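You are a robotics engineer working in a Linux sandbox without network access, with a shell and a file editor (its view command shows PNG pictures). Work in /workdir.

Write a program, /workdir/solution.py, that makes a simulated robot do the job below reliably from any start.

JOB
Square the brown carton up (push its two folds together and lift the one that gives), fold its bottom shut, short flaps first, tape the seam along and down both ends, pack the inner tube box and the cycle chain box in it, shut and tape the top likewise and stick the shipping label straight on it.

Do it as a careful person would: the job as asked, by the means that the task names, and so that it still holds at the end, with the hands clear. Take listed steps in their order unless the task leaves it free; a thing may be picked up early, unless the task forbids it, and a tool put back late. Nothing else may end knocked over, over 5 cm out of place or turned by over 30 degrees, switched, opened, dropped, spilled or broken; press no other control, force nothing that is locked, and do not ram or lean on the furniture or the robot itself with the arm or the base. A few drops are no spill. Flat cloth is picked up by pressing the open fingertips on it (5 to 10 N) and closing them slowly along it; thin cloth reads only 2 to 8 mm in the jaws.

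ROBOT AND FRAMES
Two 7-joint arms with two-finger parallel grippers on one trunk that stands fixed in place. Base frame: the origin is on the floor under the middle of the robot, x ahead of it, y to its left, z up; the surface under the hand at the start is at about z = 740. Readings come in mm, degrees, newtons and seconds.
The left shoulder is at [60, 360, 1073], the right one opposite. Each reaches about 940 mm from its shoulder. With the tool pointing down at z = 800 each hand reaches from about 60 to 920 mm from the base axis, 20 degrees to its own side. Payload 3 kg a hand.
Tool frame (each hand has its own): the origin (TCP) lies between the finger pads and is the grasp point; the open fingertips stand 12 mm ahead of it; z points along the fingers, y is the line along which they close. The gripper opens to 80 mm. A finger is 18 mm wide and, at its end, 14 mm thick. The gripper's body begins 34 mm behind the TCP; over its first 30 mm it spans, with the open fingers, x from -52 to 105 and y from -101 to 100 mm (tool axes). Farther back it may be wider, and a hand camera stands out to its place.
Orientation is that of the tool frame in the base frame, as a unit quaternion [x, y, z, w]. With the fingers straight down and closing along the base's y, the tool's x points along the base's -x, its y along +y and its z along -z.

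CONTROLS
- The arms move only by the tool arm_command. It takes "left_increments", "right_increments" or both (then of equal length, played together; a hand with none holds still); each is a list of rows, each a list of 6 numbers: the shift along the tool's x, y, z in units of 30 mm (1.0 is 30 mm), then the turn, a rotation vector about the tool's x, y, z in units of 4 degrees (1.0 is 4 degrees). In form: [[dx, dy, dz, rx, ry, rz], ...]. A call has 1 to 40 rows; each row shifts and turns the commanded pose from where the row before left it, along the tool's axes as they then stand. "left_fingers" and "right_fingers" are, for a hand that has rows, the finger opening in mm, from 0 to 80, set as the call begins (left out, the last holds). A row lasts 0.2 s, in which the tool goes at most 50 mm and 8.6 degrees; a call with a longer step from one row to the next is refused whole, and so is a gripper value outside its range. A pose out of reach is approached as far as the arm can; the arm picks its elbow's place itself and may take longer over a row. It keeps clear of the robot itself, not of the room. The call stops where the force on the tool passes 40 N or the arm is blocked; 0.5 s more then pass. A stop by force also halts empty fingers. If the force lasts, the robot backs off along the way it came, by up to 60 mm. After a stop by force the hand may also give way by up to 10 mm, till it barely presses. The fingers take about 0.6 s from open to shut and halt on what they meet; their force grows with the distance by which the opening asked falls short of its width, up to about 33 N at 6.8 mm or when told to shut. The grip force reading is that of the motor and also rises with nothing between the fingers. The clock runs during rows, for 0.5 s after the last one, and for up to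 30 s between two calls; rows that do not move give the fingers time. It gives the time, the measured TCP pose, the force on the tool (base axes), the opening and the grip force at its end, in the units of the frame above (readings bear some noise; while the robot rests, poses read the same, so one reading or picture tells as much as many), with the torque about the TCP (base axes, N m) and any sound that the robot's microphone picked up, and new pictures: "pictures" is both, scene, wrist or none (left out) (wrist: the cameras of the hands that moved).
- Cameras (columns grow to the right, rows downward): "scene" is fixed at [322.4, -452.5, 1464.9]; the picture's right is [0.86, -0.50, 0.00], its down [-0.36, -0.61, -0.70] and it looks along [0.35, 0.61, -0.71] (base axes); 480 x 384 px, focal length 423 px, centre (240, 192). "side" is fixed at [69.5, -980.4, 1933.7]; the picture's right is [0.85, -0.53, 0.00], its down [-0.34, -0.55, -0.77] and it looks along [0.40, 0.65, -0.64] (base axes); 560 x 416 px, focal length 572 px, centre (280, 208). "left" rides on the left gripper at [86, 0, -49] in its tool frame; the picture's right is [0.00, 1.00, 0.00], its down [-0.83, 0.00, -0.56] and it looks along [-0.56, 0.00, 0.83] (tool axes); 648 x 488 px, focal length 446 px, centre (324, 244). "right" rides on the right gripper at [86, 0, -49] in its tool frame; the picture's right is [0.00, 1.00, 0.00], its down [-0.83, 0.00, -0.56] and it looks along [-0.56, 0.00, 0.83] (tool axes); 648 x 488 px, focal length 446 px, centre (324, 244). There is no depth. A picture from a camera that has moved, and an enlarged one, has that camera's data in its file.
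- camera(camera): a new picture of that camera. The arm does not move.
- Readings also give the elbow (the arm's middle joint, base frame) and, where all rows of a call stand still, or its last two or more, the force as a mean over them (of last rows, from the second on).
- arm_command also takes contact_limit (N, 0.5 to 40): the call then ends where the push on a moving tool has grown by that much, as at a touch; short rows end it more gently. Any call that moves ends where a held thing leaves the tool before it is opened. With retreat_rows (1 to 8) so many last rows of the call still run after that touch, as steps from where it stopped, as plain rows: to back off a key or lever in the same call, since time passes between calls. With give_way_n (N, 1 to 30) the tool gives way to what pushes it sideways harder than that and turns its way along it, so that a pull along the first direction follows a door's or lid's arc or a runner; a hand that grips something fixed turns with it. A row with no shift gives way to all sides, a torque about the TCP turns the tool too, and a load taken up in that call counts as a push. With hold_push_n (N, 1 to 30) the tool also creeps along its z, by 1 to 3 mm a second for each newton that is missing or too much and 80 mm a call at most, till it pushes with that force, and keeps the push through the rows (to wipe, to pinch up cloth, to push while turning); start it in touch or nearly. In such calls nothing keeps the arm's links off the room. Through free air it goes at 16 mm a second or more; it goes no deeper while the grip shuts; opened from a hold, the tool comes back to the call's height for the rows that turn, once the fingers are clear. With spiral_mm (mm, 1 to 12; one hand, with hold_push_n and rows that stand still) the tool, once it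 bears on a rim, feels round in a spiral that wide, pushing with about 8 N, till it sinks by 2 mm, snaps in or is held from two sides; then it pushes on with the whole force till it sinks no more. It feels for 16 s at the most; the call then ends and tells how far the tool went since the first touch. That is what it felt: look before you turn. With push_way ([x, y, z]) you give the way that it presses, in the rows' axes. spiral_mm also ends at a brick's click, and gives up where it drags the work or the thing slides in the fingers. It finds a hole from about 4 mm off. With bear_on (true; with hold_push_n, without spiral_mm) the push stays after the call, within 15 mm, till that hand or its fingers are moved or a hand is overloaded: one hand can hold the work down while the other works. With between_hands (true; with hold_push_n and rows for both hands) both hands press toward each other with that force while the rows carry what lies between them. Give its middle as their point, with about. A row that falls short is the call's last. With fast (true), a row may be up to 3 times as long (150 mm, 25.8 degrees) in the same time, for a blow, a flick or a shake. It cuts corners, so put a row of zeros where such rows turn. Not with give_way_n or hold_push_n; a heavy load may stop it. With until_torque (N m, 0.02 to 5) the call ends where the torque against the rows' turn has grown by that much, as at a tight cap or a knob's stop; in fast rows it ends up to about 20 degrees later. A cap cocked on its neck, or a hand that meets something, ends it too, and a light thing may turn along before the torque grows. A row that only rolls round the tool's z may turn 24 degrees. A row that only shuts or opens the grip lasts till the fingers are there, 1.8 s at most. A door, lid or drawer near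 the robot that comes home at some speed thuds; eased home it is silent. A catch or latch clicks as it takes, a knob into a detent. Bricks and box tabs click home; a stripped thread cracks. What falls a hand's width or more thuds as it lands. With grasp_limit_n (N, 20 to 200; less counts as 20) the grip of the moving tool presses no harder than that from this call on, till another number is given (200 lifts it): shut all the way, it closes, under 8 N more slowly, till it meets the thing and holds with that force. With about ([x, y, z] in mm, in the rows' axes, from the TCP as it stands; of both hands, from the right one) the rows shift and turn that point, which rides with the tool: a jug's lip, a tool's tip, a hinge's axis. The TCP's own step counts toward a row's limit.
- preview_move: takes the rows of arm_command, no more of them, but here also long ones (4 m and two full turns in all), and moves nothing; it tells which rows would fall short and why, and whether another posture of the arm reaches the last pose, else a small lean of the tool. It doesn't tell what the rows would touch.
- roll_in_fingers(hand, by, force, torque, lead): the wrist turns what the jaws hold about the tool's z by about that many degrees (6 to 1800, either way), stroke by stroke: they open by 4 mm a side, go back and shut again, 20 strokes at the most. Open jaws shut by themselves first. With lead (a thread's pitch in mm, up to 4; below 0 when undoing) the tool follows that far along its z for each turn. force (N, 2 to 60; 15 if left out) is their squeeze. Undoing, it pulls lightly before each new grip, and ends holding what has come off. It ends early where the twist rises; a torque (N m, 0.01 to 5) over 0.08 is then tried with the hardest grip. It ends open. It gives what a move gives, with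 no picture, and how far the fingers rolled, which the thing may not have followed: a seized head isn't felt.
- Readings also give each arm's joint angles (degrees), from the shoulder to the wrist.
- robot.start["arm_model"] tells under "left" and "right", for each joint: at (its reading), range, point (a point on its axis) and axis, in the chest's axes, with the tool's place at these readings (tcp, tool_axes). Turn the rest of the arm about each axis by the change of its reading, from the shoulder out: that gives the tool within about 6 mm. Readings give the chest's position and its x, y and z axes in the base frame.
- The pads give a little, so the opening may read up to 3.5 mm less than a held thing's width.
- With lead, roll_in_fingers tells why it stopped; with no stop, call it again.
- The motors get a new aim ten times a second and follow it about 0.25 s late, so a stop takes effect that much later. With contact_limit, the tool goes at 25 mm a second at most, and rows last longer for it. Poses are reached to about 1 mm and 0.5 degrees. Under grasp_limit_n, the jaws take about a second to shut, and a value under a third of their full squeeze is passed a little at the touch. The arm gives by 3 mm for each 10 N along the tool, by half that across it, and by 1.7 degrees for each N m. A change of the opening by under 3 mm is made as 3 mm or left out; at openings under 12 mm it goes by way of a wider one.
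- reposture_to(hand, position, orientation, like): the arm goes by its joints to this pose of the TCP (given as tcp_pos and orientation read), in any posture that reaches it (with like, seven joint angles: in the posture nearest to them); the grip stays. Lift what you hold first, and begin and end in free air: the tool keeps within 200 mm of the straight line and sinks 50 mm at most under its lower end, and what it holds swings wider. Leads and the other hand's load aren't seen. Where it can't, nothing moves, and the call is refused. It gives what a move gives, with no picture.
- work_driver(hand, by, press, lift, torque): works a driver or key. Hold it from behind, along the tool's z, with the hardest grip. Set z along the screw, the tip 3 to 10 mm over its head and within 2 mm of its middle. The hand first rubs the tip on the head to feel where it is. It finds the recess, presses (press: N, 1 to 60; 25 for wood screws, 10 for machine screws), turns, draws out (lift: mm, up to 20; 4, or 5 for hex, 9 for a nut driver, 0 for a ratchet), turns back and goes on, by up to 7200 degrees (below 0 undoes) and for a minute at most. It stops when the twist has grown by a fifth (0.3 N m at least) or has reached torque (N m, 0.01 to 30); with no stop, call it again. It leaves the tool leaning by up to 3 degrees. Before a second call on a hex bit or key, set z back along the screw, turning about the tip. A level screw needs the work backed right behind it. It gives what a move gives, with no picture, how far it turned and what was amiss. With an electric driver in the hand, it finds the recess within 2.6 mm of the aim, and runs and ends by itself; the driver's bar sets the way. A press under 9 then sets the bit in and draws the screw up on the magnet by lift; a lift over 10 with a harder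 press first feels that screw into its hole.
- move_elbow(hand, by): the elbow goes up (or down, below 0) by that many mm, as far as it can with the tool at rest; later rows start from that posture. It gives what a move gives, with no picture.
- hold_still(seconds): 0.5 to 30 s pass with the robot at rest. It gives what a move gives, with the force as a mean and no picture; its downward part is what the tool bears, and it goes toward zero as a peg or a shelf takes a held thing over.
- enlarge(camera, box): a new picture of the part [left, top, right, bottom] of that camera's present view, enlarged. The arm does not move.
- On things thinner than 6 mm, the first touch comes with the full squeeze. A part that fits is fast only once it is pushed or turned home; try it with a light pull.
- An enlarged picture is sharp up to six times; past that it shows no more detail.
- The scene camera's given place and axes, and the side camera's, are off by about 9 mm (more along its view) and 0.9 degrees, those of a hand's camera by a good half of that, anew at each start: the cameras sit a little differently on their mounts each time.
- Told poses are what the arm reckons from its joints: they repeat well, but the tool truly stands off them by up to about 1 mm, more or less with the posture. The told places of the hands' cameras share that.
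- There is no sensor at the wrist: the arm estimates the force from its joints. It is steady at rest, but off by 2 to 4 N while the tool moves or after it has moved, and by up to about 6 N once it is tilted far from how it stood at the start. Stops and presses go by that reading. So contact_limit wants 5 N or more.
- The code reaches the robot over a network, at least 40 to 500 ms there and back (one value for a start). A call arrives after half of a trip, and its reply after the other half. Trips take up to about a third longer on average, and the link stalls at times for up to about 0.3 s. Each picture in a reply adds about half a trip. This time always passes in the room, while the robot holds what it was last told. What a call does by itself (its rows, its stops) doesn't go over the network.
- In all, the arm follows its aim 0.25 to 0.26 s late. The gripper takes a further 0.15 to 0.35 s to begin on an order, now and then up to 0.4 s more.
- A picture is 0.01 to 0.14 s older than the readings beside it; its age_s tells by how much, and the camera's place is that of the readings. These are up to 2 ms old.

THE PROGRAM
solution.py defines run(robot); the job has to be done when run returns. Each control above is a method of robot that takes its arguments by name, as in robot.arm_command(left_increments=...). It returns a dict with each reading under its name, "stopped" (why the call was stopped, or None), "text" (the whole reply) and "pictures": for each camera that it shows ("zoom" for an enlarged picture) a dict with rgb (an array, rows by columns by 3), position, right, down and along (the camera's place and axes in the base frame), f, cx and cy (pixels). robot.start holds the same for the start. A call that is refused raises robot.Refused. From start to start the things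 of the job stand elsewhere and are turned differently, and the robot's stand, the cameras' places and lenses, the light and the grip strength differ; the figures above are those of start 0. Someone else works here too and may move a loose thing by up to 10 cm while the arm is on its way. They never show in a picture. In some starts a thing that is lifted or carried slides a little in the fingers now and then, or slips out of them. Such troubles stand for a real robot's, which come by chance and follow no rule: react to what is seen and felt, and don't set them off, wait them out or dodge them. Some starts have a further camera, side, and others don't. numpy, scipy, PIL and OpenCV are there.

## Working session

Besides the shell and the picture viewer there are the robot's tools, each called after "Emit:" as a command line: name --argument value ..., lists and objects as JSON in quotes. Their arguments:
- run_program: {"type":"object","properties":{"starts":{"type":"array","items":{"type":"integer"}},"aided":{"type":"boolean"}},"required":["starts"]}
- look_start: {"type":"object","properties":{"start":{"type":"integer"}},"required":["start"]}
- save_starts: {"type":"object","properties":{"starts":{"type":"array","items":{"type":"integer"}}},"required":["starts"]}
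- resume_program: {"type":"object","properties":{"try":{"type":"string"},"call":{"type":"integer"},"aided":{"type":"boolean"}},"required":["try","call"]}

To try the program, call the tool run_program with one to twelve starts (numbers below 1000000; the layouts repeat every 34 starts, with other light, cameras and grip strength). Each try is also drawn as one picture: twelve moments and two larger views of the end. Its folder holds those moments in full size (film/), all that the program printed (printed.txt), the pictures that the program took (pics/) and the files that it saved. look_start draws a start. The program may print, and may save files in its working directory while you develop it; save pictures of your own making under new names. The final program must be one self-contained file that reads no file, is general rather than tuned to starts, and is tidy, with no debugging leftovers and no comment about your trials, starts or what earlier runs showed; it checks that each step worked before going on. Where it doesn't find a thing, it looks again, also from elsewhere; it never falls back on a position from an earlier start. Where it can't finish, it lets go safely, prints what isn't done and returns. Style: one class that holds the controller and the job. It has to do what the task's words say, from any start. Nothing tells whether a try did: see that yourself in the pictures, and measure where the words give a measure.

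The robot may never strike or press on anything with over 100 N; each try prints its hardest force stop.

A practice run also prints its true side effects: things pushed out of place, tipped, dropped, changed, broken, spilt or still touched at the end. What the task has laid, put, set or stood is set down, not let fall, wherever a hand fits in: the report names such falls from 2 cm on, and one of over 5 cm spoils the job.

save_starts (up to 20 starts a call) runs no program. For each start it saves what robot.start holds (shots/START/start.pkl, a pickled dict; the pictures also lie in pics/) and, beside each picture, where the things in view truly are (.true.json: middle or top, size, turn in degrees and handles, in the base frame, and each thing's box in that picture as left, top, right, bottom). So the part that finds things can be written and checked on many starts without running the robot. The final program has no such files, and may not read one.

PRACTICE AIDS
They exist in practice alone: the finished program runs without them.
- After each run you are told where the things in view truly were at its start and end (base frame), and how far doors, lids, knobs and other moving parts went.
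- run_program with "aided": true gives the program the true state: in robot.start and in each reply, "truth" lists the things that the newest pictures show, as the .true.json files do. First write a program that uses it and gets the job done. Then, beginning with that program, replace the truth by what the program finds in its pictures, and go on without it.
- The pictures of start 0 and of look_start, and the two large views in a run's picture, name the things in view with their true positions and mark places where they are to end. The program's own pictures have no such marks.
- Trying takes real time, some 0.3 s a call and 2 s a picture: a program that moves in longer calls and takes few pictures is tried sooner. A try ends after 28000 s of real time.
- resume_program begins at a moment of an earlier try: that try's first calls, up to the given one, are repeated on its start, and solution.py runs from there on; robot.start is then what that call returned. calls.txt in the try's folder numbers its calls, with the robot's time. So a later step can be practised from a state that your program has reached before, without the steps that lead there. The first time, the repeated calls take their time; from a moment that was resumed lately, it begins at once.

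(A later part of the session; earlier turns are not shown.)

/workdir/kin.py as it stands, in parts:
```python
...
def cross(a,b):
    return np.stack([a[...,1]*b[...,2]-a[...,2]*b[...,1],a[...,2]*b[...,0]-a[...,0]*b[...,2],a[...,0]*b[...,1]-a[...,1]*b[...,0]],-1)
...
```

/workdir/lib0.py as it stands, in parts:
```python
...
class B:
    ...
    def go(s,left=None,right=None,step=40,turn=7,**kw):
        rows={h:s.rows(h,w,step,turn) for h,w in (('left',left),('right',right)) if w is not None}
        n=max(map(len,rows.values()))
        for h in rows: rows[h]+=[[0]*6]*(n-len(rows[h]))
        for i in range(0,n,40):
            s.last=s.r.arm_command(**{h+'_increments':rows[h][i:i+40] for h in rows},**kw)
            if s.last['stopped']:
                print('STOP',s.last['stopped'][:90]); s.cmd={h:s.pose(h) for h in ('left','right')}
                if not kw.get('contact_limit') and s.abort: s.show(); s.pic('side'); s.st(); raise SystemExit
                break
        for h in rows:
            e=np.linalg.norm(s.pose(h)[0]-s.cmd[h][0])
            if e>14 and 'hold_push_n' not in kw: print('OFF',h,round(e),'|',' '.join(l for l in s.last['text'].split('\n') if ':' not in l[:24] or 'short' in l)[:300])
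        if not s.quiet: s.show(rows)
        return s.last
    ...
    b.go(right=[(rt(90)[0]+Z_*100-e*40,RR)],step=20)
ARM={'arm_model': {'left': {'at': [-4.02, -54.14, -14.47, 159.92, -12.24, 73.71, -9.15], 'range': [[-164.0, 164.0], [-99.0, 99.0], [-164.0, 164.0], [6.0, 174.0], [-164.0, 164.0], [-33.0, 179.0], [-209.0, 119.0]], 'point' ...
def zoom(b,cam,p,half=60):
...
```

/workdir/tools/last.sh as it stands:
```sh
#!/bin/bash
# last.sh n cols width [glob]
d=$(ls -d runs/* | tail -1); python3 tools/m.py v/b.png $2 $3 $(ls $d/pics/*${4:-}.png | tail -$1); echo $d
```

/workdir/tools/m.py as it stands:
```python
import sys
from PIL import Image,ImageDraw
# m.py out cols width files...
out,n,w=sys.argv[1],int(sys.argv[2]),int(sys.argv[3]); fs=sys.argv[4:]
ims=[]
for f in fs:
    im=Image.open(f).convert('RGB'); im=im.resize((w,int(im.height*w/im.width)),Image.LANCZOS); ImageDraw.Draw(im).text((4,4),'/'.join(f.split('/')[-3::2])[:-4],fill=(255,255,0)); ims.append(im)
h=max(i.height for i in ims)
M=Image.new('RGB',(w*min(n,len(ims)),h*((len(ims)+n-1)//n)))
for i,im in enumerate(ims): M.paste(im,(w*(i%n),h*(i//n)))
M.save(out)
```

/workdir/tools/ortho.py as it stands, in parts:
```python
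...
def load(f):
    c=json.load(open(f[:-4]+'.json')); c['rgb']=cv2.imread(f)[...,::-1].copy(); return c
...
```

View /workdir/v/lay.png

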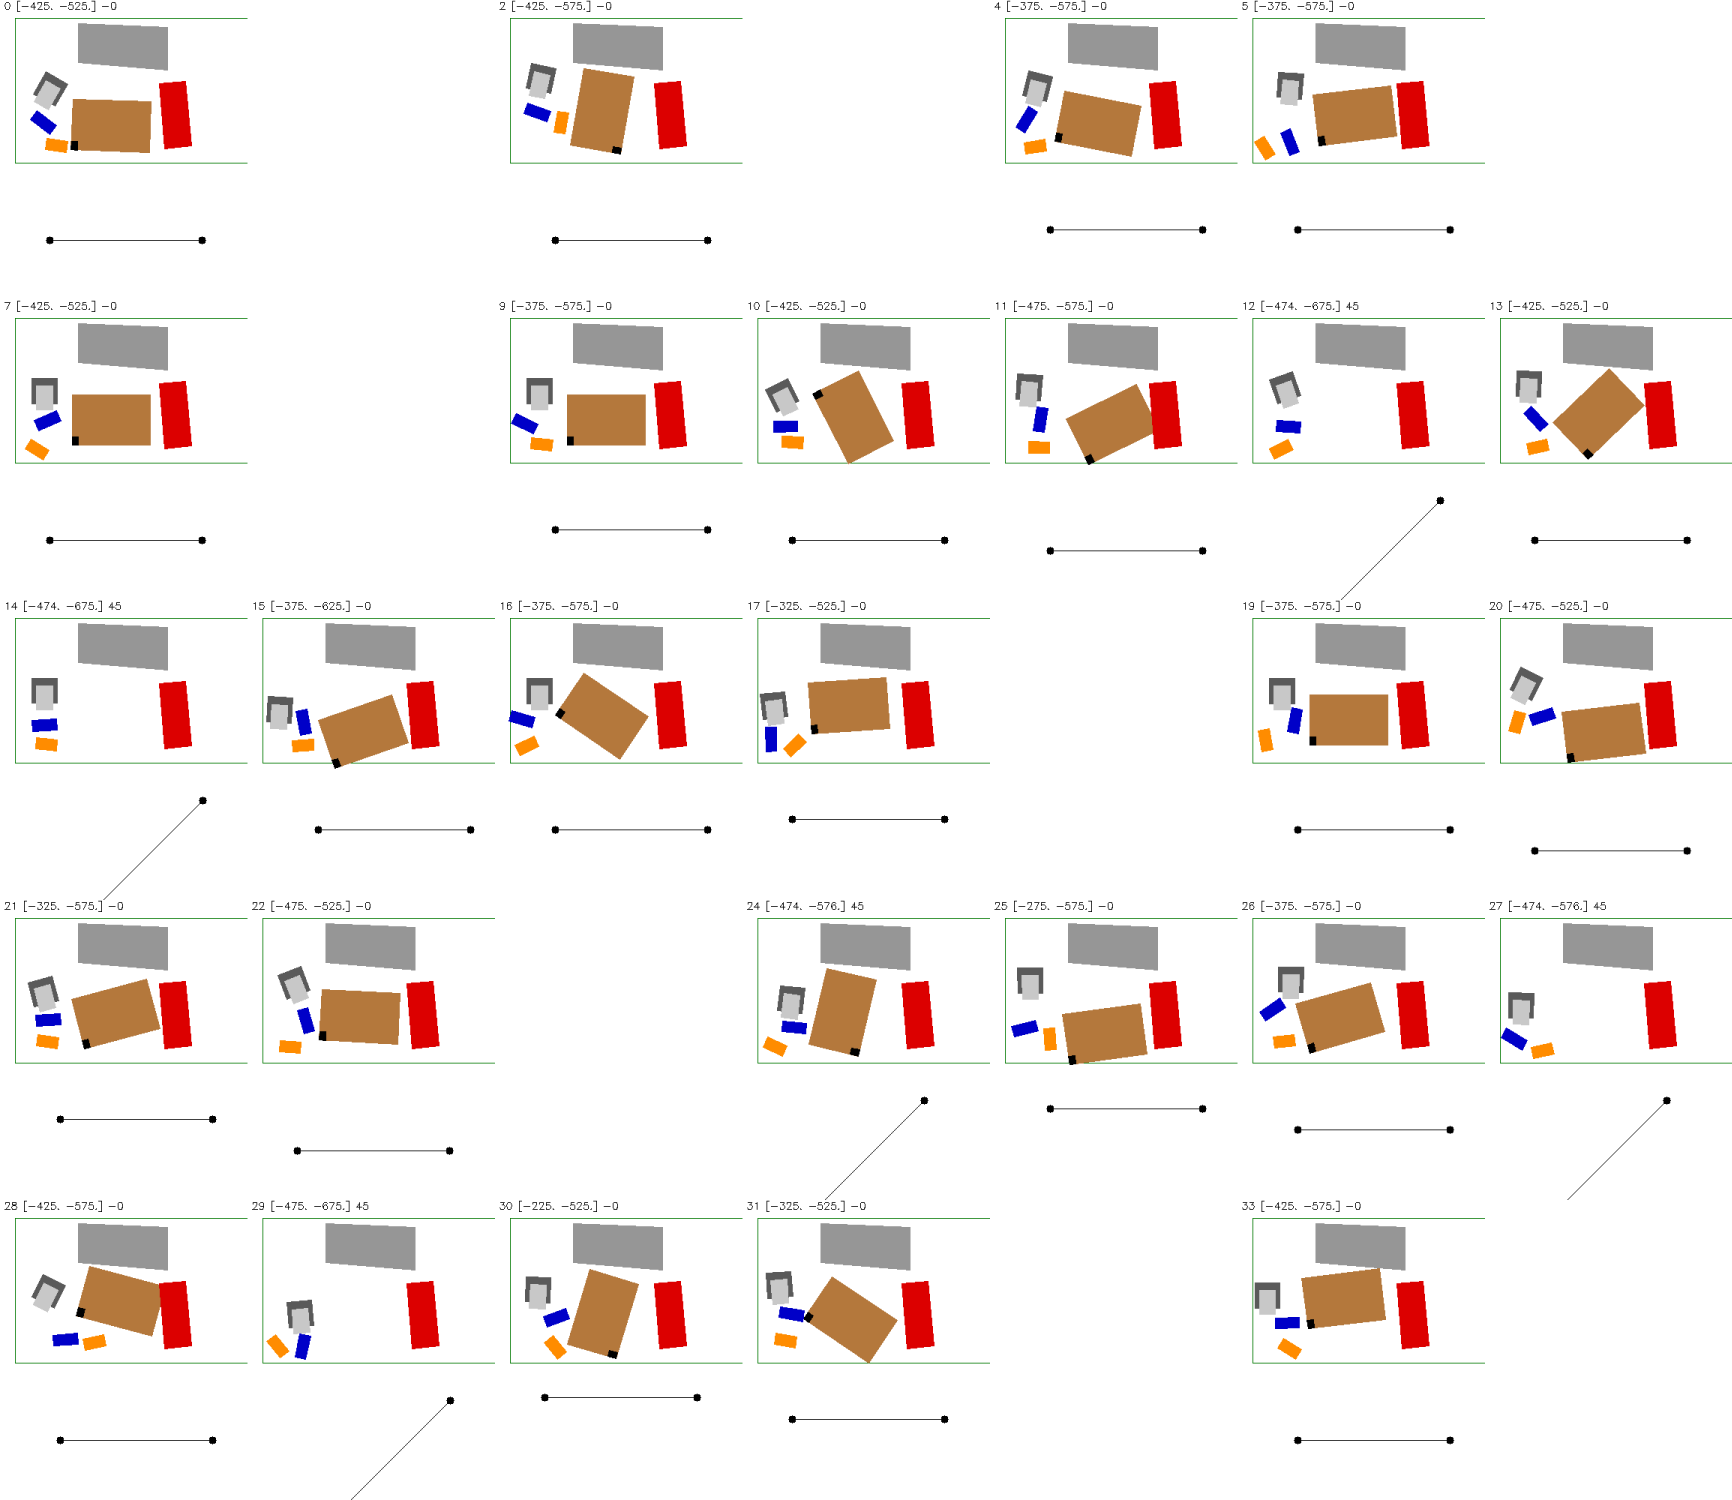

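View /workdir/start0/pics/000_side.png

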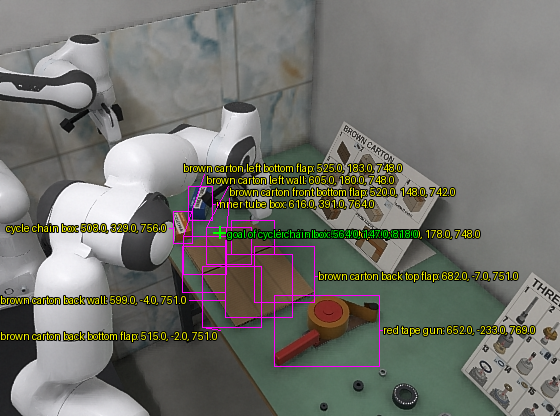

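```bash
cd /workdir && for r in 038 044 045 048; do echo "--- $r"; sed -n '/^def main/,$p' runs/${r}_start9/solution.py | cut -c1-230; done; grep -h -A1 posture runs/038_start9/printed.txt runs/04[0-8]_start9/printed.txt | head; tail -5 runs/048_start9/calls.txt; grep -n repost runs/048_start9/calls.txt
```

```text
--- 038
def main(robot):
    b=B(robot); b.quiet=True
    c,u,f,sh=box(b); c[2]=907; b.st(); e=-u
    longflaps(b,c,e,f); c[2]=909
    G=rot(Z_,5); p=A(602,-183,769)+G@A(-38,-17,0); R=frame(-Z_,x=-G[:,0])
    b.go(right=[(p+Z_*260,R),(p+Z_*60,R)],right_fingers=60); b.go(right=[(p,R)],step=12); b.grip('right',0)
    b.go(right=[(p+Z_*400+A(0,-60,0),R)],step=20); b.show(); print(b.last['right_joint angles'])
    P=lambda al,h,be:gunpose(c+e*al+Z_*h,be,s=e)
    b0=50
    posture(b,'right',[P(-220,130,b0),P(-160,-50,b0),P(-125,-50,b0),P(-125,0,b0),P(-112,12,20),P(-60,12,10),P(90,12,0),P(125,0,-50),P(125,-55,-50)],[(A(0,0,1,740),15)])
    b.pic('side')
    b.go(right=[P(-160,-48,b0)],step=20); b.show(); b.pic('side'); print(b.last['right_joint angles'])
    for al in (-132,-124,-117):
        b.go(right=[P(al,-48,b0)],step=5); b.show()
    b.pic('side'); b.pic('scene'); b.pic('right'); print(b.T().get('red tape gun'))
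    for h in (-30,-12):
        b.go(right=[P(-117,h,b0)],step=5); b.show()
    b.go(right=[P(-113.5-5*cosd(a),5*sind(a)-1,b0-a/3) for a in (0,30,60,90)],step=4); b.show()
    for al in (-90,-50,0):
        b.go(right=[P(al,7,15)],step=7); b.show()
    b.pic('side'); b.pic('scene'); b.pic('right'); b.st(); print(b.T().get('red tape gun'))
--- 044
def main(robot):
    b=B(robot); b.quiet=True; b.abort=False
    c=A(525,89,909); e=Y_
    P=lambda al,h,be:gunpose(c+e*al+Z_*h-X_*3,be,s=e)
    RL=tilt(-e,30,1); tip=lambda h,al,RL=RL:(c+e*al+Z_*h-RL@A(-7,0,11),RL)
    b.cmd['left']=tip(-6,0); b.cmd['right']=P(-170,-15,30)
    b.go(right=[P(-135,-20,30)],step=10); b.go(right=[P(-120,-20,30),P(-120,-8,30)],step=4); gunst(b,c,e)
    b.go(right=[P(-127,0,30),P(-125,22,20),P(-104,24,10)],step=6); gunst(b,c,e)
    b.go(right=[P(-104,10,10)],step=4); gunst(b,c,e)
    b.go(right=[P(-80,10,10)],step=5); gunst(b,c,e)
    b.go(left=[tip(60,20)],step=10); b.st(); print(b.last['left_joint angles'])
    RV=tilt(-e,0,1)
    b.go(left=[tip(200,120),(A(480,230,1270),RV)]); b.st(); print(b.last['left_joint angles'],b.last['left_elbow'])
    for al,be in ((-20,-10),(40,-30),(100,-45)):
        b.go(right=[P(al,10,be)],step=7); gunst(b,c,e)
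    print(b.last['right_joint angles'])
    b.go(left=[tip(300,-40,RV),tip(20,-40,RV)],step=20); b.go(left=[tip(-6,-40,RV)],step=5); gunst(b,c,e); print(b.last['left_joint angles'],b.last['left_elbow'])
    b.go(right=[P(108,20,-47),P(135,18,-47),P(135,-10,-47)],step=6); gunst(b,c,e)
    for al in (127,123,119):
        b.go(right=[P(al,-10,-47)],step=4); gunst(b,c,e)
    for h in (-25,-45):
        b.go(right=[P(119,h,-47)],step=4); gunst(b,c,e)
    print(b.last['right_joint angles'])
    for be in (-41,-35,-29,-23):
        b.go(right=[P(121+max(0,(38+be)*.45),-45,be)],step=4,turn=2); gunst(b,c,e)
    b.go(right=[P(160,-45,-23)],step=6); gunst(b,c,e)
    b.pic('scene'); b.pic('left'); b.st()
--- 045
def main(robot):
    b=B(robot); b.quiet=True; b.abort=False
    c=A(523,89,909); e=Y_
    P=lambda al,h,be:gunpose(c+e*al+Z_*h-X_*1,be,s=e)
    b.cmd['right']=P(100,10,-45); b.show()
    RV=tilt(-X_,20,1); tip=lambda h:(c+X_*55+Z_*h-RV[:,2]*12,RV)
    b.go(left=[(A(620,230,1270),None)])
    b.last=robot.reposture_to(hand='left',position=list(tip(230)[0]),orientation=list(Rot.from_matrix(RV).as_quat()),like=[-4.6,15,25,95,-8,75,32]); b.cmd['left']=b.pose('left'); b.show()
    b.go(left=[tip(20)],step=20,left_fingers=70); b.go(left=[tip(-6)],step=5); gunst(b,c,e); print(b.last['left_joint angles'],b.last['left_elbow'])
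    b.go(right=[P(108,20,-47),P(135,18,-47),P(135,-10,-47)],step=6); gunst(b,c,e)
    for al in (127,124,121,119):
        b.go(right=[P(al,-10,-47)],step=4); gunst(b,c,e)
    for h in (-25,-45):
        b.go(right=[P(119,h,-47)],step=4); gunst(b,c,e)
    for be in (-41,-35,-29,-23,-17):
        b.go(right=[P(119+max(0,(38+be)*.35),-45,be)],step=4,turn=2); gunst(b,c,e)
    b.go(right=[P(160,-45,-17)],step=6); gunst(b,c,e)
    b.pic('scene'); b.pic('left'); b.st()
--- 048
def main(robot):
    b=B(robot); b.quiet=True; b.abort=False
    G=rot(Z_,5); p=A(602,-183,769)+G@A(-42,-17,0); R=frame(-Z_,x=-G[:,0])
    b.go(right=[(p+Z_*40,R)],step=20); gunrel(b)
    b.go(right=[(p+Z_*1,R)],step=5); gunrel(b); b.grip('right',50); b.go(right=[(p+Z_*300,R)]); b.pic('side'); print(b.T().get('red tape gun'))
    b.go(left=[(A(560,330,1100),tilt(-Y_,0,1))]); 
    b.go(left=[b.look('left',(540,330,1000),(525,200,880),up=Z_)]); b.pic('left')
    b.go(left=[(A(520,400,1000),tilt(X_,0,1))]); b.pic('left')
    b.go(left=[(A(590,435,850),tilt(X_,30,1))]); b.pic('left'); zoom(b,'side',(683,435,815),30)
    print(b.T().get('shipping label')); print(b.last['left_joint angles'])
posture 3.2262924646459794 [  3.2 158.8  11.1   0. ] [  30.5  -33.3  -20.4  160.2 -160.6   42.8   24.2]
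None [29.6, -33.0, -19.4, 160.1, -160.3, 42.8, 24.6]
166 326.4 s camera
167 328.7 s arm_command
168 328.9 s camera
169 329.4 s camera
170 329.9 s enlarge
63:63 174.6 s reposture_to
110:110 244.4 s reposture_to
146:146 295.2 s reposture_to
```

```bash
cd /workdir && python3 - <<'E'
import pickle,json,glob,numpy as np
for s in range(34):
    st=pickle.load(open(f'shots/{s}/start.pkl','rb'))
    print(s,[c for c in st['pictures'] if c=='side'],np.round(st['left_tcp_pos']),np.round(st['right_tcp_pos']),np.round(st['left_orientation'],1),np.round(st['right_orientation'],1), st['pictures']['left']['f'])
print(st.keys())
f=glob.glob('shots/9/pics/*side.true.json')[0]
for t in json.load(open(f))['things']:
    if 'flap' not in t['name'] and 'wall' not in t['name']: print(t)
print([t for t in json.load(open(f))['things'] if 'flap' in t['name']][0])
E
```

```text
0 ['side'] [ 369.  415. 1085.] [ 568.   -9. 1042.] [0. 1. 0. 0.] [0. 1. 0. 0.] 446.3
1 ['side'] [404. 422. 986.] [630.  23. 991.] [-0.  1.  0.  0.] [0. 1. 0. 0.] 446.3
2 ['side'] [ 402.  336. 1027.] [533. -52. 996.] [-0.  1.  0. -0.] [0. 1. 0. 0.] 446.3
3 ['side'] [ 482.  472. 1044.] [ 485.   17. 1084.] [0. 1. 0. 0.] [0. 1. 0. 0.] 446.3
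4 ['side'] [ 326.  455. 1059.] [481.  54. 984.] [0. 1. 0. 0.] [-0.  1.  0.  0.] 446.3
5 ['side'] [ 428.  463. 1017.] [ 408.   35. 1052.] [-0.  1.  0.  0.] [-0.  1. -0.  0.] 446.3
6 ['side'] [391. 391. 981.] [ 632.   18. 1011.] [0. 1. 0. 0.] [0. 1. 0. 0.] 446.3
7 ['side'] [ 450.  389. 1011.] [ 653.  -10. 1062.] [0. 1. 0. 0.] [0. 1. 0. 0.] 446.3
8 ['side'] [ 391.  402. 1059.] [ 408.   53. 1080.] [-0.  1.  0.  0.] [ 0.  1. -0.  0.] 446.3
9 ['side'] [ 320.  460. 1085.] [ 406.   57. 1071.] [0. 1. 0. 0.] [-0.  1.  0.  0.] 446.3
10 ['side'] [ 478.  428. 1021.] [ 406.  -57. 1067.] [0. 1. 0. 0.] [-0.  1.  0.  0.] 446.3
11 ['side'] [ 427.  404. 1007.] [ 517.  -62. 1010.] [0. 1. 0. 0.] [0. 1. 0. 0.] 446.3
12 ['side'] [ 512.  114. 1085.] [ 565. -394. 1057.] [0. 1. 0. 0.] [0. 1. 0. 0.] 446.3
13 ['side'] [531. 400. 986.] [ 594.  -34. 1004.] [0. 1. 0. 0.] [0. 1. 0. 0.] 446.3
14 ['side'] [570. 145. 986.] [ 414. -313. 1059.] [-0.  1.  0.  0.] [0. 1. 0. 0.] 446.3
15 ['side'] [422. 523. 979.] [ 483.   49. 1029.] [ 0.  1.  0. -0.] [0. 1. 0. 0.] 446.3
16 ['side'] [ 348.  453. 1074.] [ 407.   56. 1068.] [-0.  1. -0.  0.] [0. 1. 0. 0.] 446.3
17 ['side'] [ 274.  400. 1060.] [667. -14. 983.] [ 0.  1.  0. -0.] [0. 1. 0. 0.] 446.3
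18 ['side'] [ 407.  334. 1018.] [563.   1. 978.] [0. 1. 0. 0.] [0. 1. 0. 0.] 446.3
19 ['side'] [ 378.  404. 1024.] [ 530.   12. 1030.] [0. 1. 0. 0.] [0. 1. 0. 0.] 446.3
20 ['side'] [ 380.  411. 1024.] [ 542.    0. 1073.] [-0.  1.  0.  0.] [0. 1. 0. 0.] 446.3
21 ['side'] [ 338.  450. 1050.] [ 478.   88. 1068.] [ 0.  1.  0. -0.] [0. 1. 0. 0.] 446.3
22 ['side'] [ 425.  345. 1068.] [ 483.  -46. 1031.] [0. 1. 0. 0.] [-0.  1.  0.  0.] 446.3
23 ['side'] [ 529.  417. 1044.] [ 600.   36. 1051.] [0. 1. 0. 0.] [0. 1. 0. 0.] 446.3
24 ['side'] [525. -12. 983.] [ 419. -373. 1014.] [0. 1. 0. 0.] [-0.  1. -0.  0.] 446.3
25 ['side'] [ 366.  473. 1085.] [ 533.   88. 1005.] [0. 1. 0. 0.] [-0.  1.  0.  0.] 446.3
26 ['side'] [ 381.  398. 1001.] [ 534.   39. 1026.] [ 0.  1.  0. -0.] [0. 1. 0. 0.] 446.3
27 ['side'] [ 481.   65. 1008.] [ 515. -448.  983.] [0. 1. 0. 0.] [-0.  1.  0.  0.] 446.3
28 ['side'] [ 491.  458. 1036.] [ 482.  -57. 1046.] [0. 1. 0. 0.] [0. 1. 0. 0.] 446.3
29 ['side'] [ 330.  507. 1074.] [ 477. -350.  995.] [0. 1. 0. 0.] [ 0.  1. -0. -0.] 446.3
30 ['side'] [394. 398. 978.] [609.  22. 987.] [-0.  1. -0.  0.] [0. 1. 0. 0.] 446.3
31 ['side'] [ 399.  433. 1057.] [ 648.  -18. 1013.] [0. 1. 0. 0.] [0. 1. 0. 0.] 446.3
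32 ['side'] [ 422.  409. 1027.] [ 485.   -6. 1085.] [0. 1. 0. 0.] [0. 1. 0. 0.] 446.3
33 ['side'] [ 416.  464. 1003.] [697. -24. 987.] [0. 1. 0. 0.] [-0.  1.  0.  0.] 446.3
dict_keys(['stopped', 'text', 'clock', 'left_tcp_pos', 'left_orientation', 'left_contact_force', 'left_ft_torque', 'left_opening', 'left_finger_force', 'left_joint angles', 'left_elbow', 'right_tcp_pos', 'right_orientation', 'right_contact_force', 'right_ft_torque', 'right_opening', 'right_finger_force', 'right_joint angles', 'right_elbow', 'chest position', 'chest axes', 'pictures', 'arm_model'])
{'name': 'brown carton', 'centre': [578.0, 195.0, 742.0], 'size': [220.0, 91.0, 4.0], 'yaw': -90.0, 'tilt': 0, 'foot_top_z': [740.0, 743.0]}
{'name': 'inner tube box', 'centre': [561.0, 505.0, 764.0], 'size': [115.0, 52.0, 48.0], 'yaw': -116.0, 'tilt': 0, 'foot_top_z': [740.0, 788.0], 'box': [260, 155, 294, 192]}
{'name': 'brown carton inside', 'top': [538.0, 195.0, 818.0], 'size': [208.0, 138.0], 'yaw': -90.0}
{'name': 'cycle chain box', 'centre': [463.0, 425.0, 756.0], 'size': [100.0, 54.0, 32.0], 'yaw': -95.0, 'tilt': 0, 'foot_top_z': [740.0, 772.0], 'box': [230, 173, 255, 205]}
{'name': 'shipping label', 'centre': [683.0, 435.0, 815.0], 'size': [76.0, 114.0, 0.0], 'yaw': -90.0, 'tilt': 0, 'foot_top_z': [814.0, 816.0], 'box': [292, 172, 331, 194]}
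{'name': 'red tape gun', 'centre': [602.0, -183.0, 769.0], 'size': [307.0, 125.0, 58.0], 'yaw': 5.0, 'tilt': 0, 'foot_top_z': [740.0, 798.0], 'handles': [[510.0, -208.0, 769.0]], 'box': [184, 343, 306, 402]}
{'name': 'brown carton back bottom flap', 'centre': [494.0, 45.0, 751.0], 'handles': [[464.0, 10.0, 751.0]], 'moves': 'turns', 'axis': [0.0, -1.0, 0.0], 'pivot': [532.0, 45.0, 751.0], 'now': 0.0, 'shut_open': [90.0, 0.0], 'box': [203, 257, 247, 326]}
```

```bash
cd /workdir && ls runs/048_start9/pics/*.png | tail -5 && tools/last.sh 4 2 648
```

```text
runs/048_start9/pics/206_left.png
runs/048_start9/pics/208_left.png
runs/048_start9/pics/211_left.png
runs/048_start9/pics/212_side.png
runs/048_start9/pics/213_zoom.png
runs/048_start9
```

View /workdir/v/b.png

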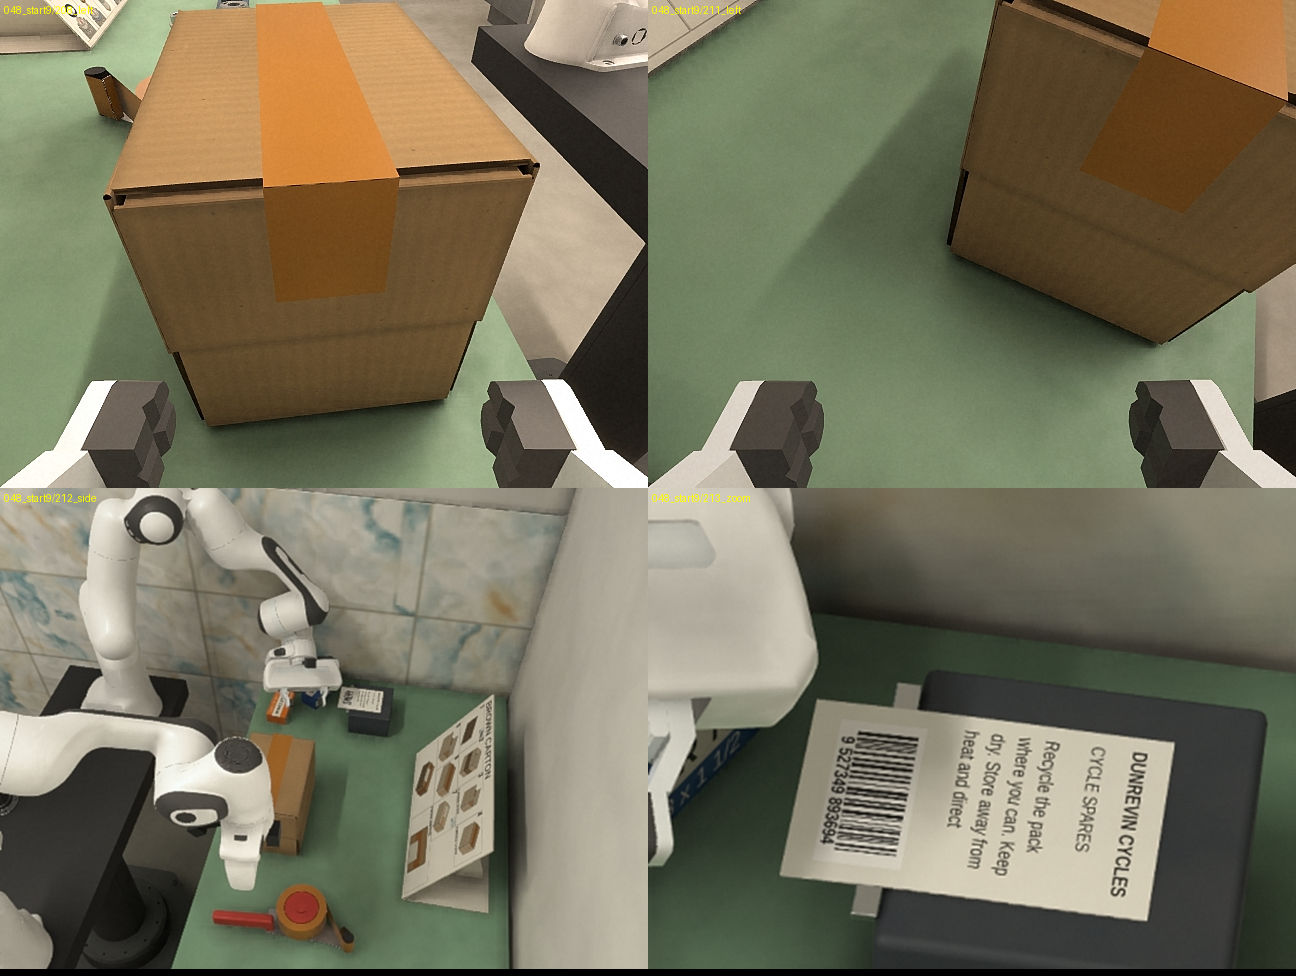

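```bash
mkdir -p /workdir/src && cd /workdir && cat > src/1_head.py <<'E'
"""Make up a carton, pack two boxes in it, tape it shut and label it, with two arms.

Lengths are in mm, angles in degrees, forces in N. A pose is a 4 x 4 matrix. A script is a list
of steps, and a step holds way points for one hand or both and how to run through them. The
same script is first rated on a model of the arms and the room and then played on the robot.
"""
import itertools

import cv2
import numpy as np
from scipy.optimize import least_squares
from scipy.spatial.transform import Rotation

X, Y, Z = np.eye(3)
HANDS = ("left", "right")
OTHER = {"left": "right", "right": "left"}
TABLE = 740.0

# Balls (x, y, z, radius) that fill a hand, in its tool frame: wrist, body, motor, camera.
HAND_BALLS = np.array(
    [[0, 0, -245, 50], [0, 0, -190, 50], [0, 0, -140, 46]]
    + [[0, y, z, 21] for y in (-81, -42, 0, 42, 81) for z in (-55, -88)]
    + [[-33, 0, -64, 21], [52, 0, -90, 20], [92, 0, -63, 24]], float)
ARM_RADII = np.array([85, 75, 65, 62, 64, 64, 60, 58, 42, 42, 54, 54, 55], float)


def vec(*numbers):
    return np.array(numbers, float)


def norm(v):
    return np.linalg.norm(v, axis=-1)


def unit(v):
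    return v / np.maximum(norm(v), 1e-9)[..., None]


def sind(a):
    return np.sin(np.radians(a))


def cosd(a):
    return np.cos(np.radians(a))


def wrap(a, period=360.0):
    return (a + period / 2) % period - period / 2


def shift(v):
    pose = np.eye(4)
    pose[:3, 3] = v
    return pose


def spin(axis, degrees, about=np.zeros(3)):
    pose = np.eye(4)
    pose[:3, :3] = Rotation.from_rotvec(unit(axis) * np.radians(degrees)).as_matrix()
    pose[:3, 3] = about - pose[:3, :3] @ about
    return pose


def frame(at, z, x):
    z = unit(z)
    x = unit(x - z * (z @ x))
    pose = shift(at)
    pose[:3, :3] = np.column_stack([x, np.cross(z, x), z])
    return pose


def place(x, y, yaw, z=TABLE):
    return shift(vec(x, y, z)) @ spin(Z, yaw)


def heading(pose):
    return np.degrees(np.arctan2(pose[1, 0], pose[0, 0]))


def lean(at, way, degrees):
    """A hand leaning from straight down toward `way`, with its camera on the upper side."""
    way = unit(way)
    return frame(at, way * sind(degrees) - Z * cosd(degrees), way * cosd(degrees) + Z * sind(degrees))


def inverse(pose):
    return np.linalg.inv(pose)


def carried(pose, points):
    return points @ np.swapaxes(pose[..., :3, :3], -1, -2) + pose[..., None, :3, 3].reshape(
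        pose.shape[:-2] + (1,) * (np.ndim(points) > 1) + (3,))


def block(pose, low, high):
    """The six planes (outward normal, offset) of a box given in the frame `pose`."""
    normals = np.vstack([pose[:3, :3].T, -pose[:3, :3].T])
    return np.column_stack([normals, normals @ pose[:3, 3] + np.r_[high, -np.array(low, float)]])


def dense(way, step, turn):
    """Fill in way points (point, hand, 4, 4) so that no hand's step or turn is too large."""
    before, after = way[:-1], way[1:]
    turns = np.swapaxes(before[..., :3, :3], -1, -2) @ after[..., :3, :3]
    turns = Rotation.from_matrix(turns.reshape(-1, 3, 3)).as_rotvec().reshape(turns.shape[:-1])
    shifts = after[..., :3, 3] - before[..., :3, 3]
    counts = np.maximum(norm(shifts) / step, np.degrees(norm(turns)) / turn).max(1)
    counts = np.maximum(1, np.ceil(counts)).astype(int)
    leg = np.repeat(np.arange(len(counts)), counts)
    part = np.concatenate([np.arange(1, n + 1) / n for n in counts])[:, None, None]
    out = before[leg]
    out[..., :3, 3] += shifts[leg] * part
    out[..., :3, :3] = out[..., :3, :3] @ Rotation.from_rotvec(
        (turns[leg] * part).reshape(-1, 3)).as_matrix().reshape(out[..., :3, :3].shape)
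    return np.concatenate([way[:1], out])


def side_by_side(step, now):
    """The way points of a step for all hands in `now`; a hand with fewer waits at its last."""
    ways = [[pose] + list(step.get(hand, ())) for hand, pose in now.items()]
    length = max(2, *map(len, ways))
    return np.stack([way + way[-1:] * (length - len(way)) for way in ways], 1)


def placed(pose, script):
    return [{key: [pose @ p for p in value] if key in HANDS else value
             for key, value in step.items()} for step in script]


def timeline(script):
    """Each hand's poses all through a script, coarsely spaced and in step with each other."""
    now = {hand: next(step[hand][0] for step in script if hand in step)
           for hand in HANDS if any(hand in step for step in script)}
    way = [np.stack(list(now.values()))[None]]
    for step in script:
        way.append(side_by_side(step, now)[1:])
        now = dict(zip(now, way[-1][-1]))
    way = dense(np.concatenate(way), 60, 12)
    travelled = np.cumsum(np.r_[0, np.maximum(
        norm(np.diff(way[..., :3, 3], axis=0)) / 30,
        np.abs(np.diff(way[..., :3, :3], axis=0)).max((-1, -2)) / 0.1).max(1)])
    keep = np.r_[True, np.diff(np.floor(travelled)) > 0]
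    keep[-1] = True
    return dict(zip(now, np.swapaxes(way[keep], 0, 1)))


E
cat > src/2_arm.py <<'E'
class CartonPacker:
    """The controller of both arms and the job."""

    def __init__(self, robot):
        self.robot = robot
        self.reading = robot.start
        self.arms = {hand: self.arm_model(robot.start, hand) for hand in HANDS}
        self.aim = {hand: self.tool(hand) for hand in HANDS}
        self.load = {hand: np.zeros((0, 4)) for hand in HANDS}
        self.busy = set()
        self.room = {"table": np.array([[0, 0, 1, TABLE]])}
        self.things = {}
        self.sounds = []
        self.random = np.random.RandomState(0)

    # ------------------------------------------------------------------ readings and moves

    def tool(self, hand):
        pose = shift(self.reading[hand + "_tcp_pos"])
        pose[:3, :3] = Rotation.from_quat(self.reading[hand + "_orientation"]).as_matrix()
        return pose

    def joints(self, hand):
        return np.array(self.reading[hand + "_joint angles"], float)

    def force(self, hand):
        return np.array(self.reading[hand + "_contact_force"], float)

    def opening(self, hand):
        return self.reading[hand + "_opening"]

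    def note(self, reply):
        self.reading = reply
        for line in reply["text"].splitlines():
            if line.startswith("heard"):
                self.sounds += line.split(":", 1)[1].replace(",", " ").split()
        if reply["stopped"]:
            self.aim = {hand: self.tool(hand) for hand in HANDS}
        return reply["stopped"]

    def move(self, step=30.0, turn=6.0, fingers=None, rest=0, touch=None, **ways):
        """Run through way points, `step` mm and `turn` degrees a row at the most.

        With `touch` the move may end at a push of that force, and then returns True."""
        fingers = fingers or {}
        hands = [hand for hand in HANDS if hand in ways or hand in fingers]
        way = dense(side_by_side(ways, {hand: self.aim[hand] for hand in hands}), step, turn)
        way = np.concatenate([way] + [way[-1:]] * rest)
        for first in range(0, len(way) - 1, 40):
            part = way[first:first + 41]
            order = {hand + "_fingers": float(width) for hand, width in fingers.items()}
            if touch:
                order["contact_limit"] = float(touch)
            for i, hand in enumerate(hands):
                rows = inverse(part[:-1, i]) @ part[1:, i]
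                turns = Rotation.from_matrix(rows[:, :3, :3]).as_rotvec(degrees=True)
                order[hand + "_increments"] = np.hstack([rows[:, :3, 3] / 30, turns / 4]).tolist()
                self.aim[hand] = part[-1, i]
            stopped = self.note(self.robot.arm_command(**order))
            if stopped and touch and "contact" in stopped:
                return True
            if stopped or "out of reach" in self.reading["text"]:
                self.aim.update({hand: self.tool(hand) for hand in hands})
                raise RuntimeError("a move fell short: %s" % (stopped or "out of reach"))
        return False

    def play(self, script):
        for step in script:
            self.move(**step)

    def grip(self, hand, width):
        self.move(fingers={hand: width}, rest=4)

    def wait(self, seconds):
        self.note(self.robot.hold_still(seconds=seconds))

    # ------------------------------------------------------------------ the arms' model

    @staticmethod
    def arm_model(start, hand):
        told, chest = start["arm_model"][hand], np.array(start["chest position"])
        axes = unit(np.array(told["axis"], float))
        low, high = np.array(told["range"], float).T
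        tool = shift(told["tcp"] + chest)
        tool[:3, :3] = Rotation.from_matrix(np.array(told["tool_axes"]).T).as_matrix()
        seeds = low + (high - low) * (0.1 + 0.8 * np.random.RandomState(1).rand(64, 7))
        seeds = seeds * vec(0.6, 0.5, 0.6, 0, 1, 0.5, 1) + vec(0, 10, 0, 120, 0, 25, 0)
        return dict(at=np.array(told["at"]), low=low, high=high, points=told["point"] + chest,
                    axes=axes, cross=np.array([np.cross(np.eye(3), a) for a in axes]),
                    tool=tool, seeds=seeds)

    def forward(self, hand, q):
        """Tool poses, joint points and joint axes for rows of joint angles."""
        arm = self.arms[hand]
        angle = np.radians(q - arm["at"])[..., None, None]
        turns = np.eye(3) + np.sin(angle) * arm["cross"] + (1 - np.cos(angle)) * (arm["cross"] @ arm["cross"])
        points, axes = np.empty((2, len(q), 7, 3))
        points[:, 0], axes[:, 0], turn = arm["points"][0], arm["axes"][0], turns[:, 0]
        for j in range(1, 7):
            points[:, j] = points[:, j - 1] + turn @ (arm["points"][j] - arm["points"][j - 1])
            axes[:, j] = turn @ arm["axes"][j]
            turn = turn @ turns[:, j]
        tool = np.tile(np.eye(4), (len(q), 1, 1))
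        tool[:, :3, :3] = turn @ arm["tool"][:3, :3]
        tool[:, :3, 3] = points[:, 6] + turn @ (arm["tool"][:3, 3] - arm["points"][6])
        return tool, points, axes

    def solve(self, hand, target, q, rounds):
        """Least joint moves toward `target`, as the controller makes them, and what is left."""
        arm = self.arms[hand]
        for i in range(rounds + 1):
            tool, points, axes = self.forward(hand, q)
            off = target[..., :3, :3] @ np.swapaxes(tool[:, :3, :3], 1, 2)
            turn = (off - np.swapaxes(off, 1, 2))[:, [2, 0, 1], [1, 2, 0]] / 2
            turn = unit(turn) * np.arctan2(norm(turn), (np.einsum("nii->n", off) - 1) / 2)[:, None]
            miss = np.hstack([(target[..., :3, 3] - tool[:, :3, 3]) / 300, turn])
            if i == rounds:
                return q, norm(miss) * 300
            jacobian = np.concatenate([np.cross(axes, tool[:, None, :3, 3] - points) / 300, axes], 2)
            change = (jacobian @ np.linalg.solve(
                np.swapaxes(jacobian, 1, 2) @ jacobian + 1e-3 * np.eye(6), miss[..., None]))[..., 0]
            change /= np.maximum(1, 2 * np.abs(change).max(1))[:, None]
            q = np.clip(q + np.degrees(change), arm["low"], arm["high"])

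    def hand_balls(self, hand):
        return np.vstack([HAND_BALLS, self.load[hand]])

    def balls(self, hand, q):
        """Centres and radii of balls that fill the arm (first) and the hand with its load."""
        tool, points, axes = self.forward(hand, q)
        shoulder, upper, elbow, wrist = (points[:, j] for j in (1, 2, 3, 5))
        fore = wrist - axes[:, 4] * np.sum((wrist - elbow) * axes[:, 4], 1)[:, None]
        fork = 0.35 * fore + 0.65 * wrist
        arm = [shoulder, shoulder - 150 * Z, 0.55 * shoulder + 0.45 * upper, 0.2 * shoulder + 0.8 * upper,
               elbow + 50 * axes[:, 3], elbow - 50 * axes[:, 3], 0.72 * fore + 0.28 * wrist,
               0.5 * (fore + wrist), fork + 60 * axes[:, 5], fork - 60 * axes[:, 5],
               wrist + 72 * axes[:, 5], wrist - 72 * axes[:, 5], wrist]
        held = self.hand_balls(hand)
        return np.concatenate([np.stack(arm, 1), carried(tool, held[:, :3])], 1), np.r_[ARM_RADII, held[:, 3]]

    @staticmethod
    def gap(centres, radii, solids):
        """How far balls keep from convex solids, over the last axis of balls."""
        gaps = np.full(centres.shape[:-2], 200.0)
        for planes in solids:
            outside = (centres @ planes[:, :3].T - planes[:, 3]).max(-1)
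            gaps = np.minimum(gaps, (outside - radii).min(-1))
        return gaps

    @staticmethod
    def apart(one, two):
        """The gaps between all balls of one set and all of another."""
        squares = (np.sum(one[0] ** 2, -1)[..., None] + np.sum(two[0] ** 2, -1)[..., None, :]
                   - 2 * one[0] @ np.swapaxes(two[0], -1, -2))
        return np.sqrt(np.maximum(squares, 0)) - one[1][:, None] - two[1]

    def own_gap(self, centres, radii):
        """The gap of an arm to the room, and of its hand to its own links."""
        links = len(ARM_RADII)
        own = self.apart((centres[..., :8, :], radii[:8]), (centres[..., links + 3:, :], radii[links + 3:]))
        return np.minimum(self.gap(centres[..., 2:links, :], radii[2:links], self.room.values()),
                          own.min((-1, -2)) + 15)

    def solids(self, ignore=()):
        return [planes for name, planes in {**self.room, **self.things}.items() if name not in ignore]

    # ------------------------------------------------------------------ planning

    def postures(self, hand, ways, ignore, avoid):
        """For each way, the best few joint paths along it, as (score, path), the best first."""
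        arm, held = self.arms[hand], self.hand_balls(hand)
        length = max(map(len, ways))
        ways = np.array([np.concatenate([w] + [w[-1:]] * (length - len(w))) for w in ways])
        room = self.gap(carried(ways, held[:, :3]), held[:, 3], self.solids(ignore)).min(1)
        seeds = np.vstack([self.joints(hand), arm["seeds"][:max(15, 500 // len(ways))]])
        index = np.repeat(np.flatnonzero(room > -20), len(seeds))
        found = [[] for _ in ways]
        if not len(index):
            return found
        q, miss = self.solve(hand, ways[index, 0], np.tile(seeds, (len(index) // len(seeds), 1)), 24)
        index, q = index[miss < 1], q[miss < 1]
        path, score = [], room[index] / 2
        for k in range(length):
            before = q
            q, miss = self.solve(hand, ways[index, k], q, 3)
            centres, radii = self.balls(hand, q)
            gap = self.own_gap(centres, radii)
            if avoid is not None:
                gap = np.minimum(gap, self.apart((centres, radii), avoid).min((1, 2)))
            score = np.minimum.reduce([
                score, np.minimum(q - arm["low"], arm["high"] - q).min(1), q[:, 3] - 35, gap / 2,
                (45 - np.abs(q - before).max(1)) / 1.5, 30 - 10 * miss])
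            path.append(q)
        path = np.stack(path, 1)
        score = np.minimum(score, 20) - norm(path[:, 0] - self.joints(hand)) / 100
        for i in np.argsort(-score):
            kept = found[index[i]]
            if len(kept) < 5 and all(np.abs(path[i, 0] - p[0]).max() > 12 for _, p in kept):
                kept.append((score[i], path[i]))
        return found

    def rate(self, scripts, ignore=(), avoid=None):
        """For each script a score (above 0: it can be played) and the hands' joint paths."""
        lines = [timeline(script) for script in scripts]
        found = [{} for _ in lines]
        for hand in HANDS:
            users = [i for i, line in enumerate(lines) if hand in line]
            if not users:
                continue
            keep_off = avoid
            if OTHER[hand] in self.busy and OTHER[hand] not in lines[users[0]]:
                keep_off = self.standing(OTHER[hand])
            for i, paths in zip(users, self.postures(hand, [lines[i][hand] for i in users], ignore, keep_off)):
                found[i][hand] = [(score, path[:len(lines[i][hand])]) for score, path in paths]
        return [self.best_pair(paths) for paths in found]

    def best_pair(self, paths):
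        best, links = (-99.0, None), len(ARM_RADII) + 3
        for choice in itertools.product(*paths.values()):
            score = min(s for s, _ in choice) + 0.02 * sum(s for s, _ in choice)
            chosen = {hand: path for hand, (_, path) in zip(paths, choice)}
            if len(chosen) == 2 and score > max(best[0], -10):
                gaps = self.apart(*(self.balls(hand, path) for hand, path in chosen.items()))
                score = min(score, min(gaps[:, :links].min(), gaps[:, :, :links].min()) / 2 + 0.05 * score)
            if score > best[0]:
                best = score, chosen
        return best

    def standing(self, hand):
        centres, radii = self.balls(hand, self.joints(hand)[None])
        return centres[0], radii

    def prepare(self, what, scripts, costs=0.0, ignore=()):
        """Choose among scripts, bring the hands to the start of the best and return its number."""
        rated = self.rate(scripts, ignore)
        scores = np.array([score for score, _ in rated])
        for i in np.argsort(costs - scores + 1000 * (scores < 0))[:4]:
            if scores[i] >= -2 and self.bring(rated[i][1]):
                return i
        raise RuntimeError("the arms find no way to " + what)

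    def bring(self, paths):
        """Bring hands to the first postures of their paths, and an idle arm out of their way."""
        for hand, path in paths.items():
            idle = OTHER[hand]
            if idle not in paths and idle not in self.busy:
                centres, radii = self.balls(hand, path)
                swept = centres.reshape(-1, 3), np.tile(radii, len(path))
                if self.apart(swept, self.standing(idle)).min() < 40:
                    self.park(idle, swept)
        waiting = {hand: path[0] for hand, path in paths.items()}
        for attempt in range(3):
            for hand in list(waiting) * 2:
                if hand in waiting and self.travel(hand, waiting[hand]):
                    del waiting[hand]
            if not waiting:
                return True
            blocker = OTHER[list(waiting)[attempt % len(waiting)]]
            if blocker not in self.busy and attempt < 2:
                self.park(blocker)
                if blocker in paths:
                    waiting[blocker] = paths[blocker][0]
        return False

    def park(self, hand, avoid=None):
        """Put a hand high up on its own side."""
        side = 1 if hand == "left" else -1
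        spots = list(itertools.product((280, 420), (150, 300, 450, 600), (1120, 1270)))
        rated = self.rate([[{hand: [lean(vec(x, side * y, z), -X, 0)]}] for x, y, z in spots], avoid=avoid)
        order = np.argsort([-score - (min(y, 450) + z - x) / 100 for (score, _), (x, y, z) in zip(rated, spots)])
        return any(rated[i][0] > 0 and self.travel(hand, rated[i][1][hand][0]) for i in order[:5])

    def route(self, hand, goal):
        """Postures to go through by straight joint moves, clear of everything; None if none."""
        arm, start = self.arms[hand], self.joints(hand)
        solids, other, links = self.solids(), self.standing(OTHER[hand]), len(ARM_RADII)
        tips = [[0, side * (self.opening(hand) / 2 + 7), 0, 14] for side in (1, -1)]

        def gaps(q):
            centres, radii = self.balls(hand, q)
            held = np.vstack([self.hand_balls(hand), tips])
            ends = carried(self.forward(hand, q)[0], held[:, :3])
            return np.column_stack([
                self.own_gap(centres, radii), self.gap(centres[:, 6:links], radii[6:links], solids),
                self.gap(ends, held[:, 3], solids), self.apart((centres, radii), other).min((1, 2))])

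        at_start, at_goal = gaps(np.array([start, goal]))

        def clear(q):
            need = np.minimum(at_start + 0.3 * np.abs(q - start).max(1)[:, None],
                              at_goal + 0.3 * np.abs(q - goal).max(1)[:, None])
            return (gaps(q) > np.minimum(need - 4, 25)).all(1)

        def free(stops):
            return all(clear(np.linspace(a, b, int(np.abs(b - a).max() / 2.5) + 2)).all()
                       for a, b in zip(stops, stops[1:]))

        if at_goal[3] < -3:
            return None
        if free([start, goal]):
            return [start, goal]
        for spread, parts in itertools.product((12, 25, 45), ([0.5], [0.1, 0.9])):
            via = start + np.outer(parts, goal - start) + spread * self.random.randn(400, 1, 7)
            via = np.clip(via + spread / 3 * self.random.randn(*via.shape), arm["low"] + 8, arm["high"] - 8)
            via = via[clear(via.reshape(-1, 7)).reshape(len(via), -1).all(1)]
            for stops in sorted(([start, *v, goal] for v in via),
                                key=lambda s: norm(np.diff(s, axis=0)).sum())[:80]:
                if free(stops):
                    return stops
        return None

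    def travel(self, hand, goal):
        """Go to a posture through free air; False if there is no way."""
        stops = self.route(hand, goal)
        if stops is None:
            return False
        legs = list(zip(stops, stops[1:]))
        while legs:
            a, b = legs.pop(0)
            tools = self.forward(hand, np.linspace(a, b, 9))[0]
            line = tools[:, :3, 3]
            if (norm(line - np.linspace(line[0], line[-1], 9)).max() > 90 or np.abs(b - a).max() > 100
                    or line[:, 2].min() < min(line[0, 2], line[-1, 2]) - 25):
                legs[:0] = [(a, (a + b) / 2), ((a + b) / 2, b)]
                continue
            try:
                stopped = self.note(self.robot.reposture_to(
                    hand=hand, position=line[-1].tolist(), like=b.tolist(),
                    orientation=Rotation.from_matrix(tools[-1, :3, :3]).as_quat().tolist()))
            except self.robot.Refused:
                return False
            self.aim[hand] = self.tool(hand)
            if stopped:
                raise RuntimeError("a move through the air was stopped: " + stopped)
        return True

E
grep -h "heard" runs/04[45]_start9/printed.txt | cut -c1-50,100-260 | head -5; grep -h "OFF\|STOP" runs/0[34]*/printed.txt | cut -c1-330 | sort | uniq | head -14
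```

```text
   R [ 519.  -150.4 1037.8] [ -2.  -3. -10.] o22 L.0 520.0 90 C [448.0, 89.0, 861.0] ['heard: rip']
   R [ 519.3  -77.6 1093.2] [-0.  4.  2.] o22 L [-20.0 90 C [448.0, 89.0, 861.0] ['heard: rip']
   R [ 518.9  -54.3 1093.5] [-1.  0.  0.] o22 L [-0.0 90 C [448.0, 89.0, 861.0] ['heard: rip']
   R [ 519.5   67.8 1106.5] [0. 3. 3.] o22 L [ 0. 0 90 C [446.0, 89.0, 861.0] ['heard: rip, rip, rip']
   R [ 518.5  190.4 1094.8] [0. 1. 0.] o22 L [ 0.  90 C [446.0, 89.0, 861.0] ['heard: rip, rip, rip, rip']
OFF left 101 | left hand out of reach, approached as far as the arm can: row 19 (row 19: the arm would meet the other arm; short by 10.0 mm and 0.0 degrees) left joints allow a turn about the tool's z of: [330.0, 0.0]
OFF left 110 | left hand out of reach, approached as far as the arm can: row 5 (row 5: the arm would meet the other arm; short by 4.0 mm and 0.0 degrees) left joints allow a turn about the tool's z of: [330.0, 0.0]
OFF left 74 | left hand out of reach, approached as far as the arm can: row 12 (row 12: joint 7 at its end (1 is at the shoulder); short by 29.0 mm and 5.0 degrees) left joints allow a turn about the tool's z of: [330.0, 0.0]
OFF right 106 | right joints allow a turn about the tool's z of: [140.0, -270.0]
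OFF right 112 | right joints allow a turn about the tool's z of: [140.0, -270.0]
OFF right 118 | right joints allow a turn about the tool's z of: [140.0, -280.0]
OFF right 129 | right joints allow a turn about the tool's z of: [150.0, -260.0]
OFF right 133 | right joints allow a turn about the tool's z of: [150.0, -260.0]
OFF right 134 | right hand out of reach, approached as far as the arm can: row 1 (row 1: the arm would meet the other arm; short by 6.0 mm and 1.0 degrees) right joints allow a turn about the tool's z of: [0.0, -170.0]
OFF right 170 | right joints allow a turn about the tool's z of: [170.0, -240.0]
OFF right 196 | right joints allow a turn about the tool's z of: [180.0, -220.0]
OFF right 222 | right joints allow a turn about the tool's z of: [180.0, -210.0]
OFF right 249 | right hand out of reach, approached as far as the arm can: row 1 (row 1: the arm would meet the other arm; short by 7.0 mm and 1.0 degrees) right joints allow a turn about the tool's z of: [0.0, -170.0]
OFF right 256 | right joints allow a turn about the tool's z of: [180.0, -200.0]
```

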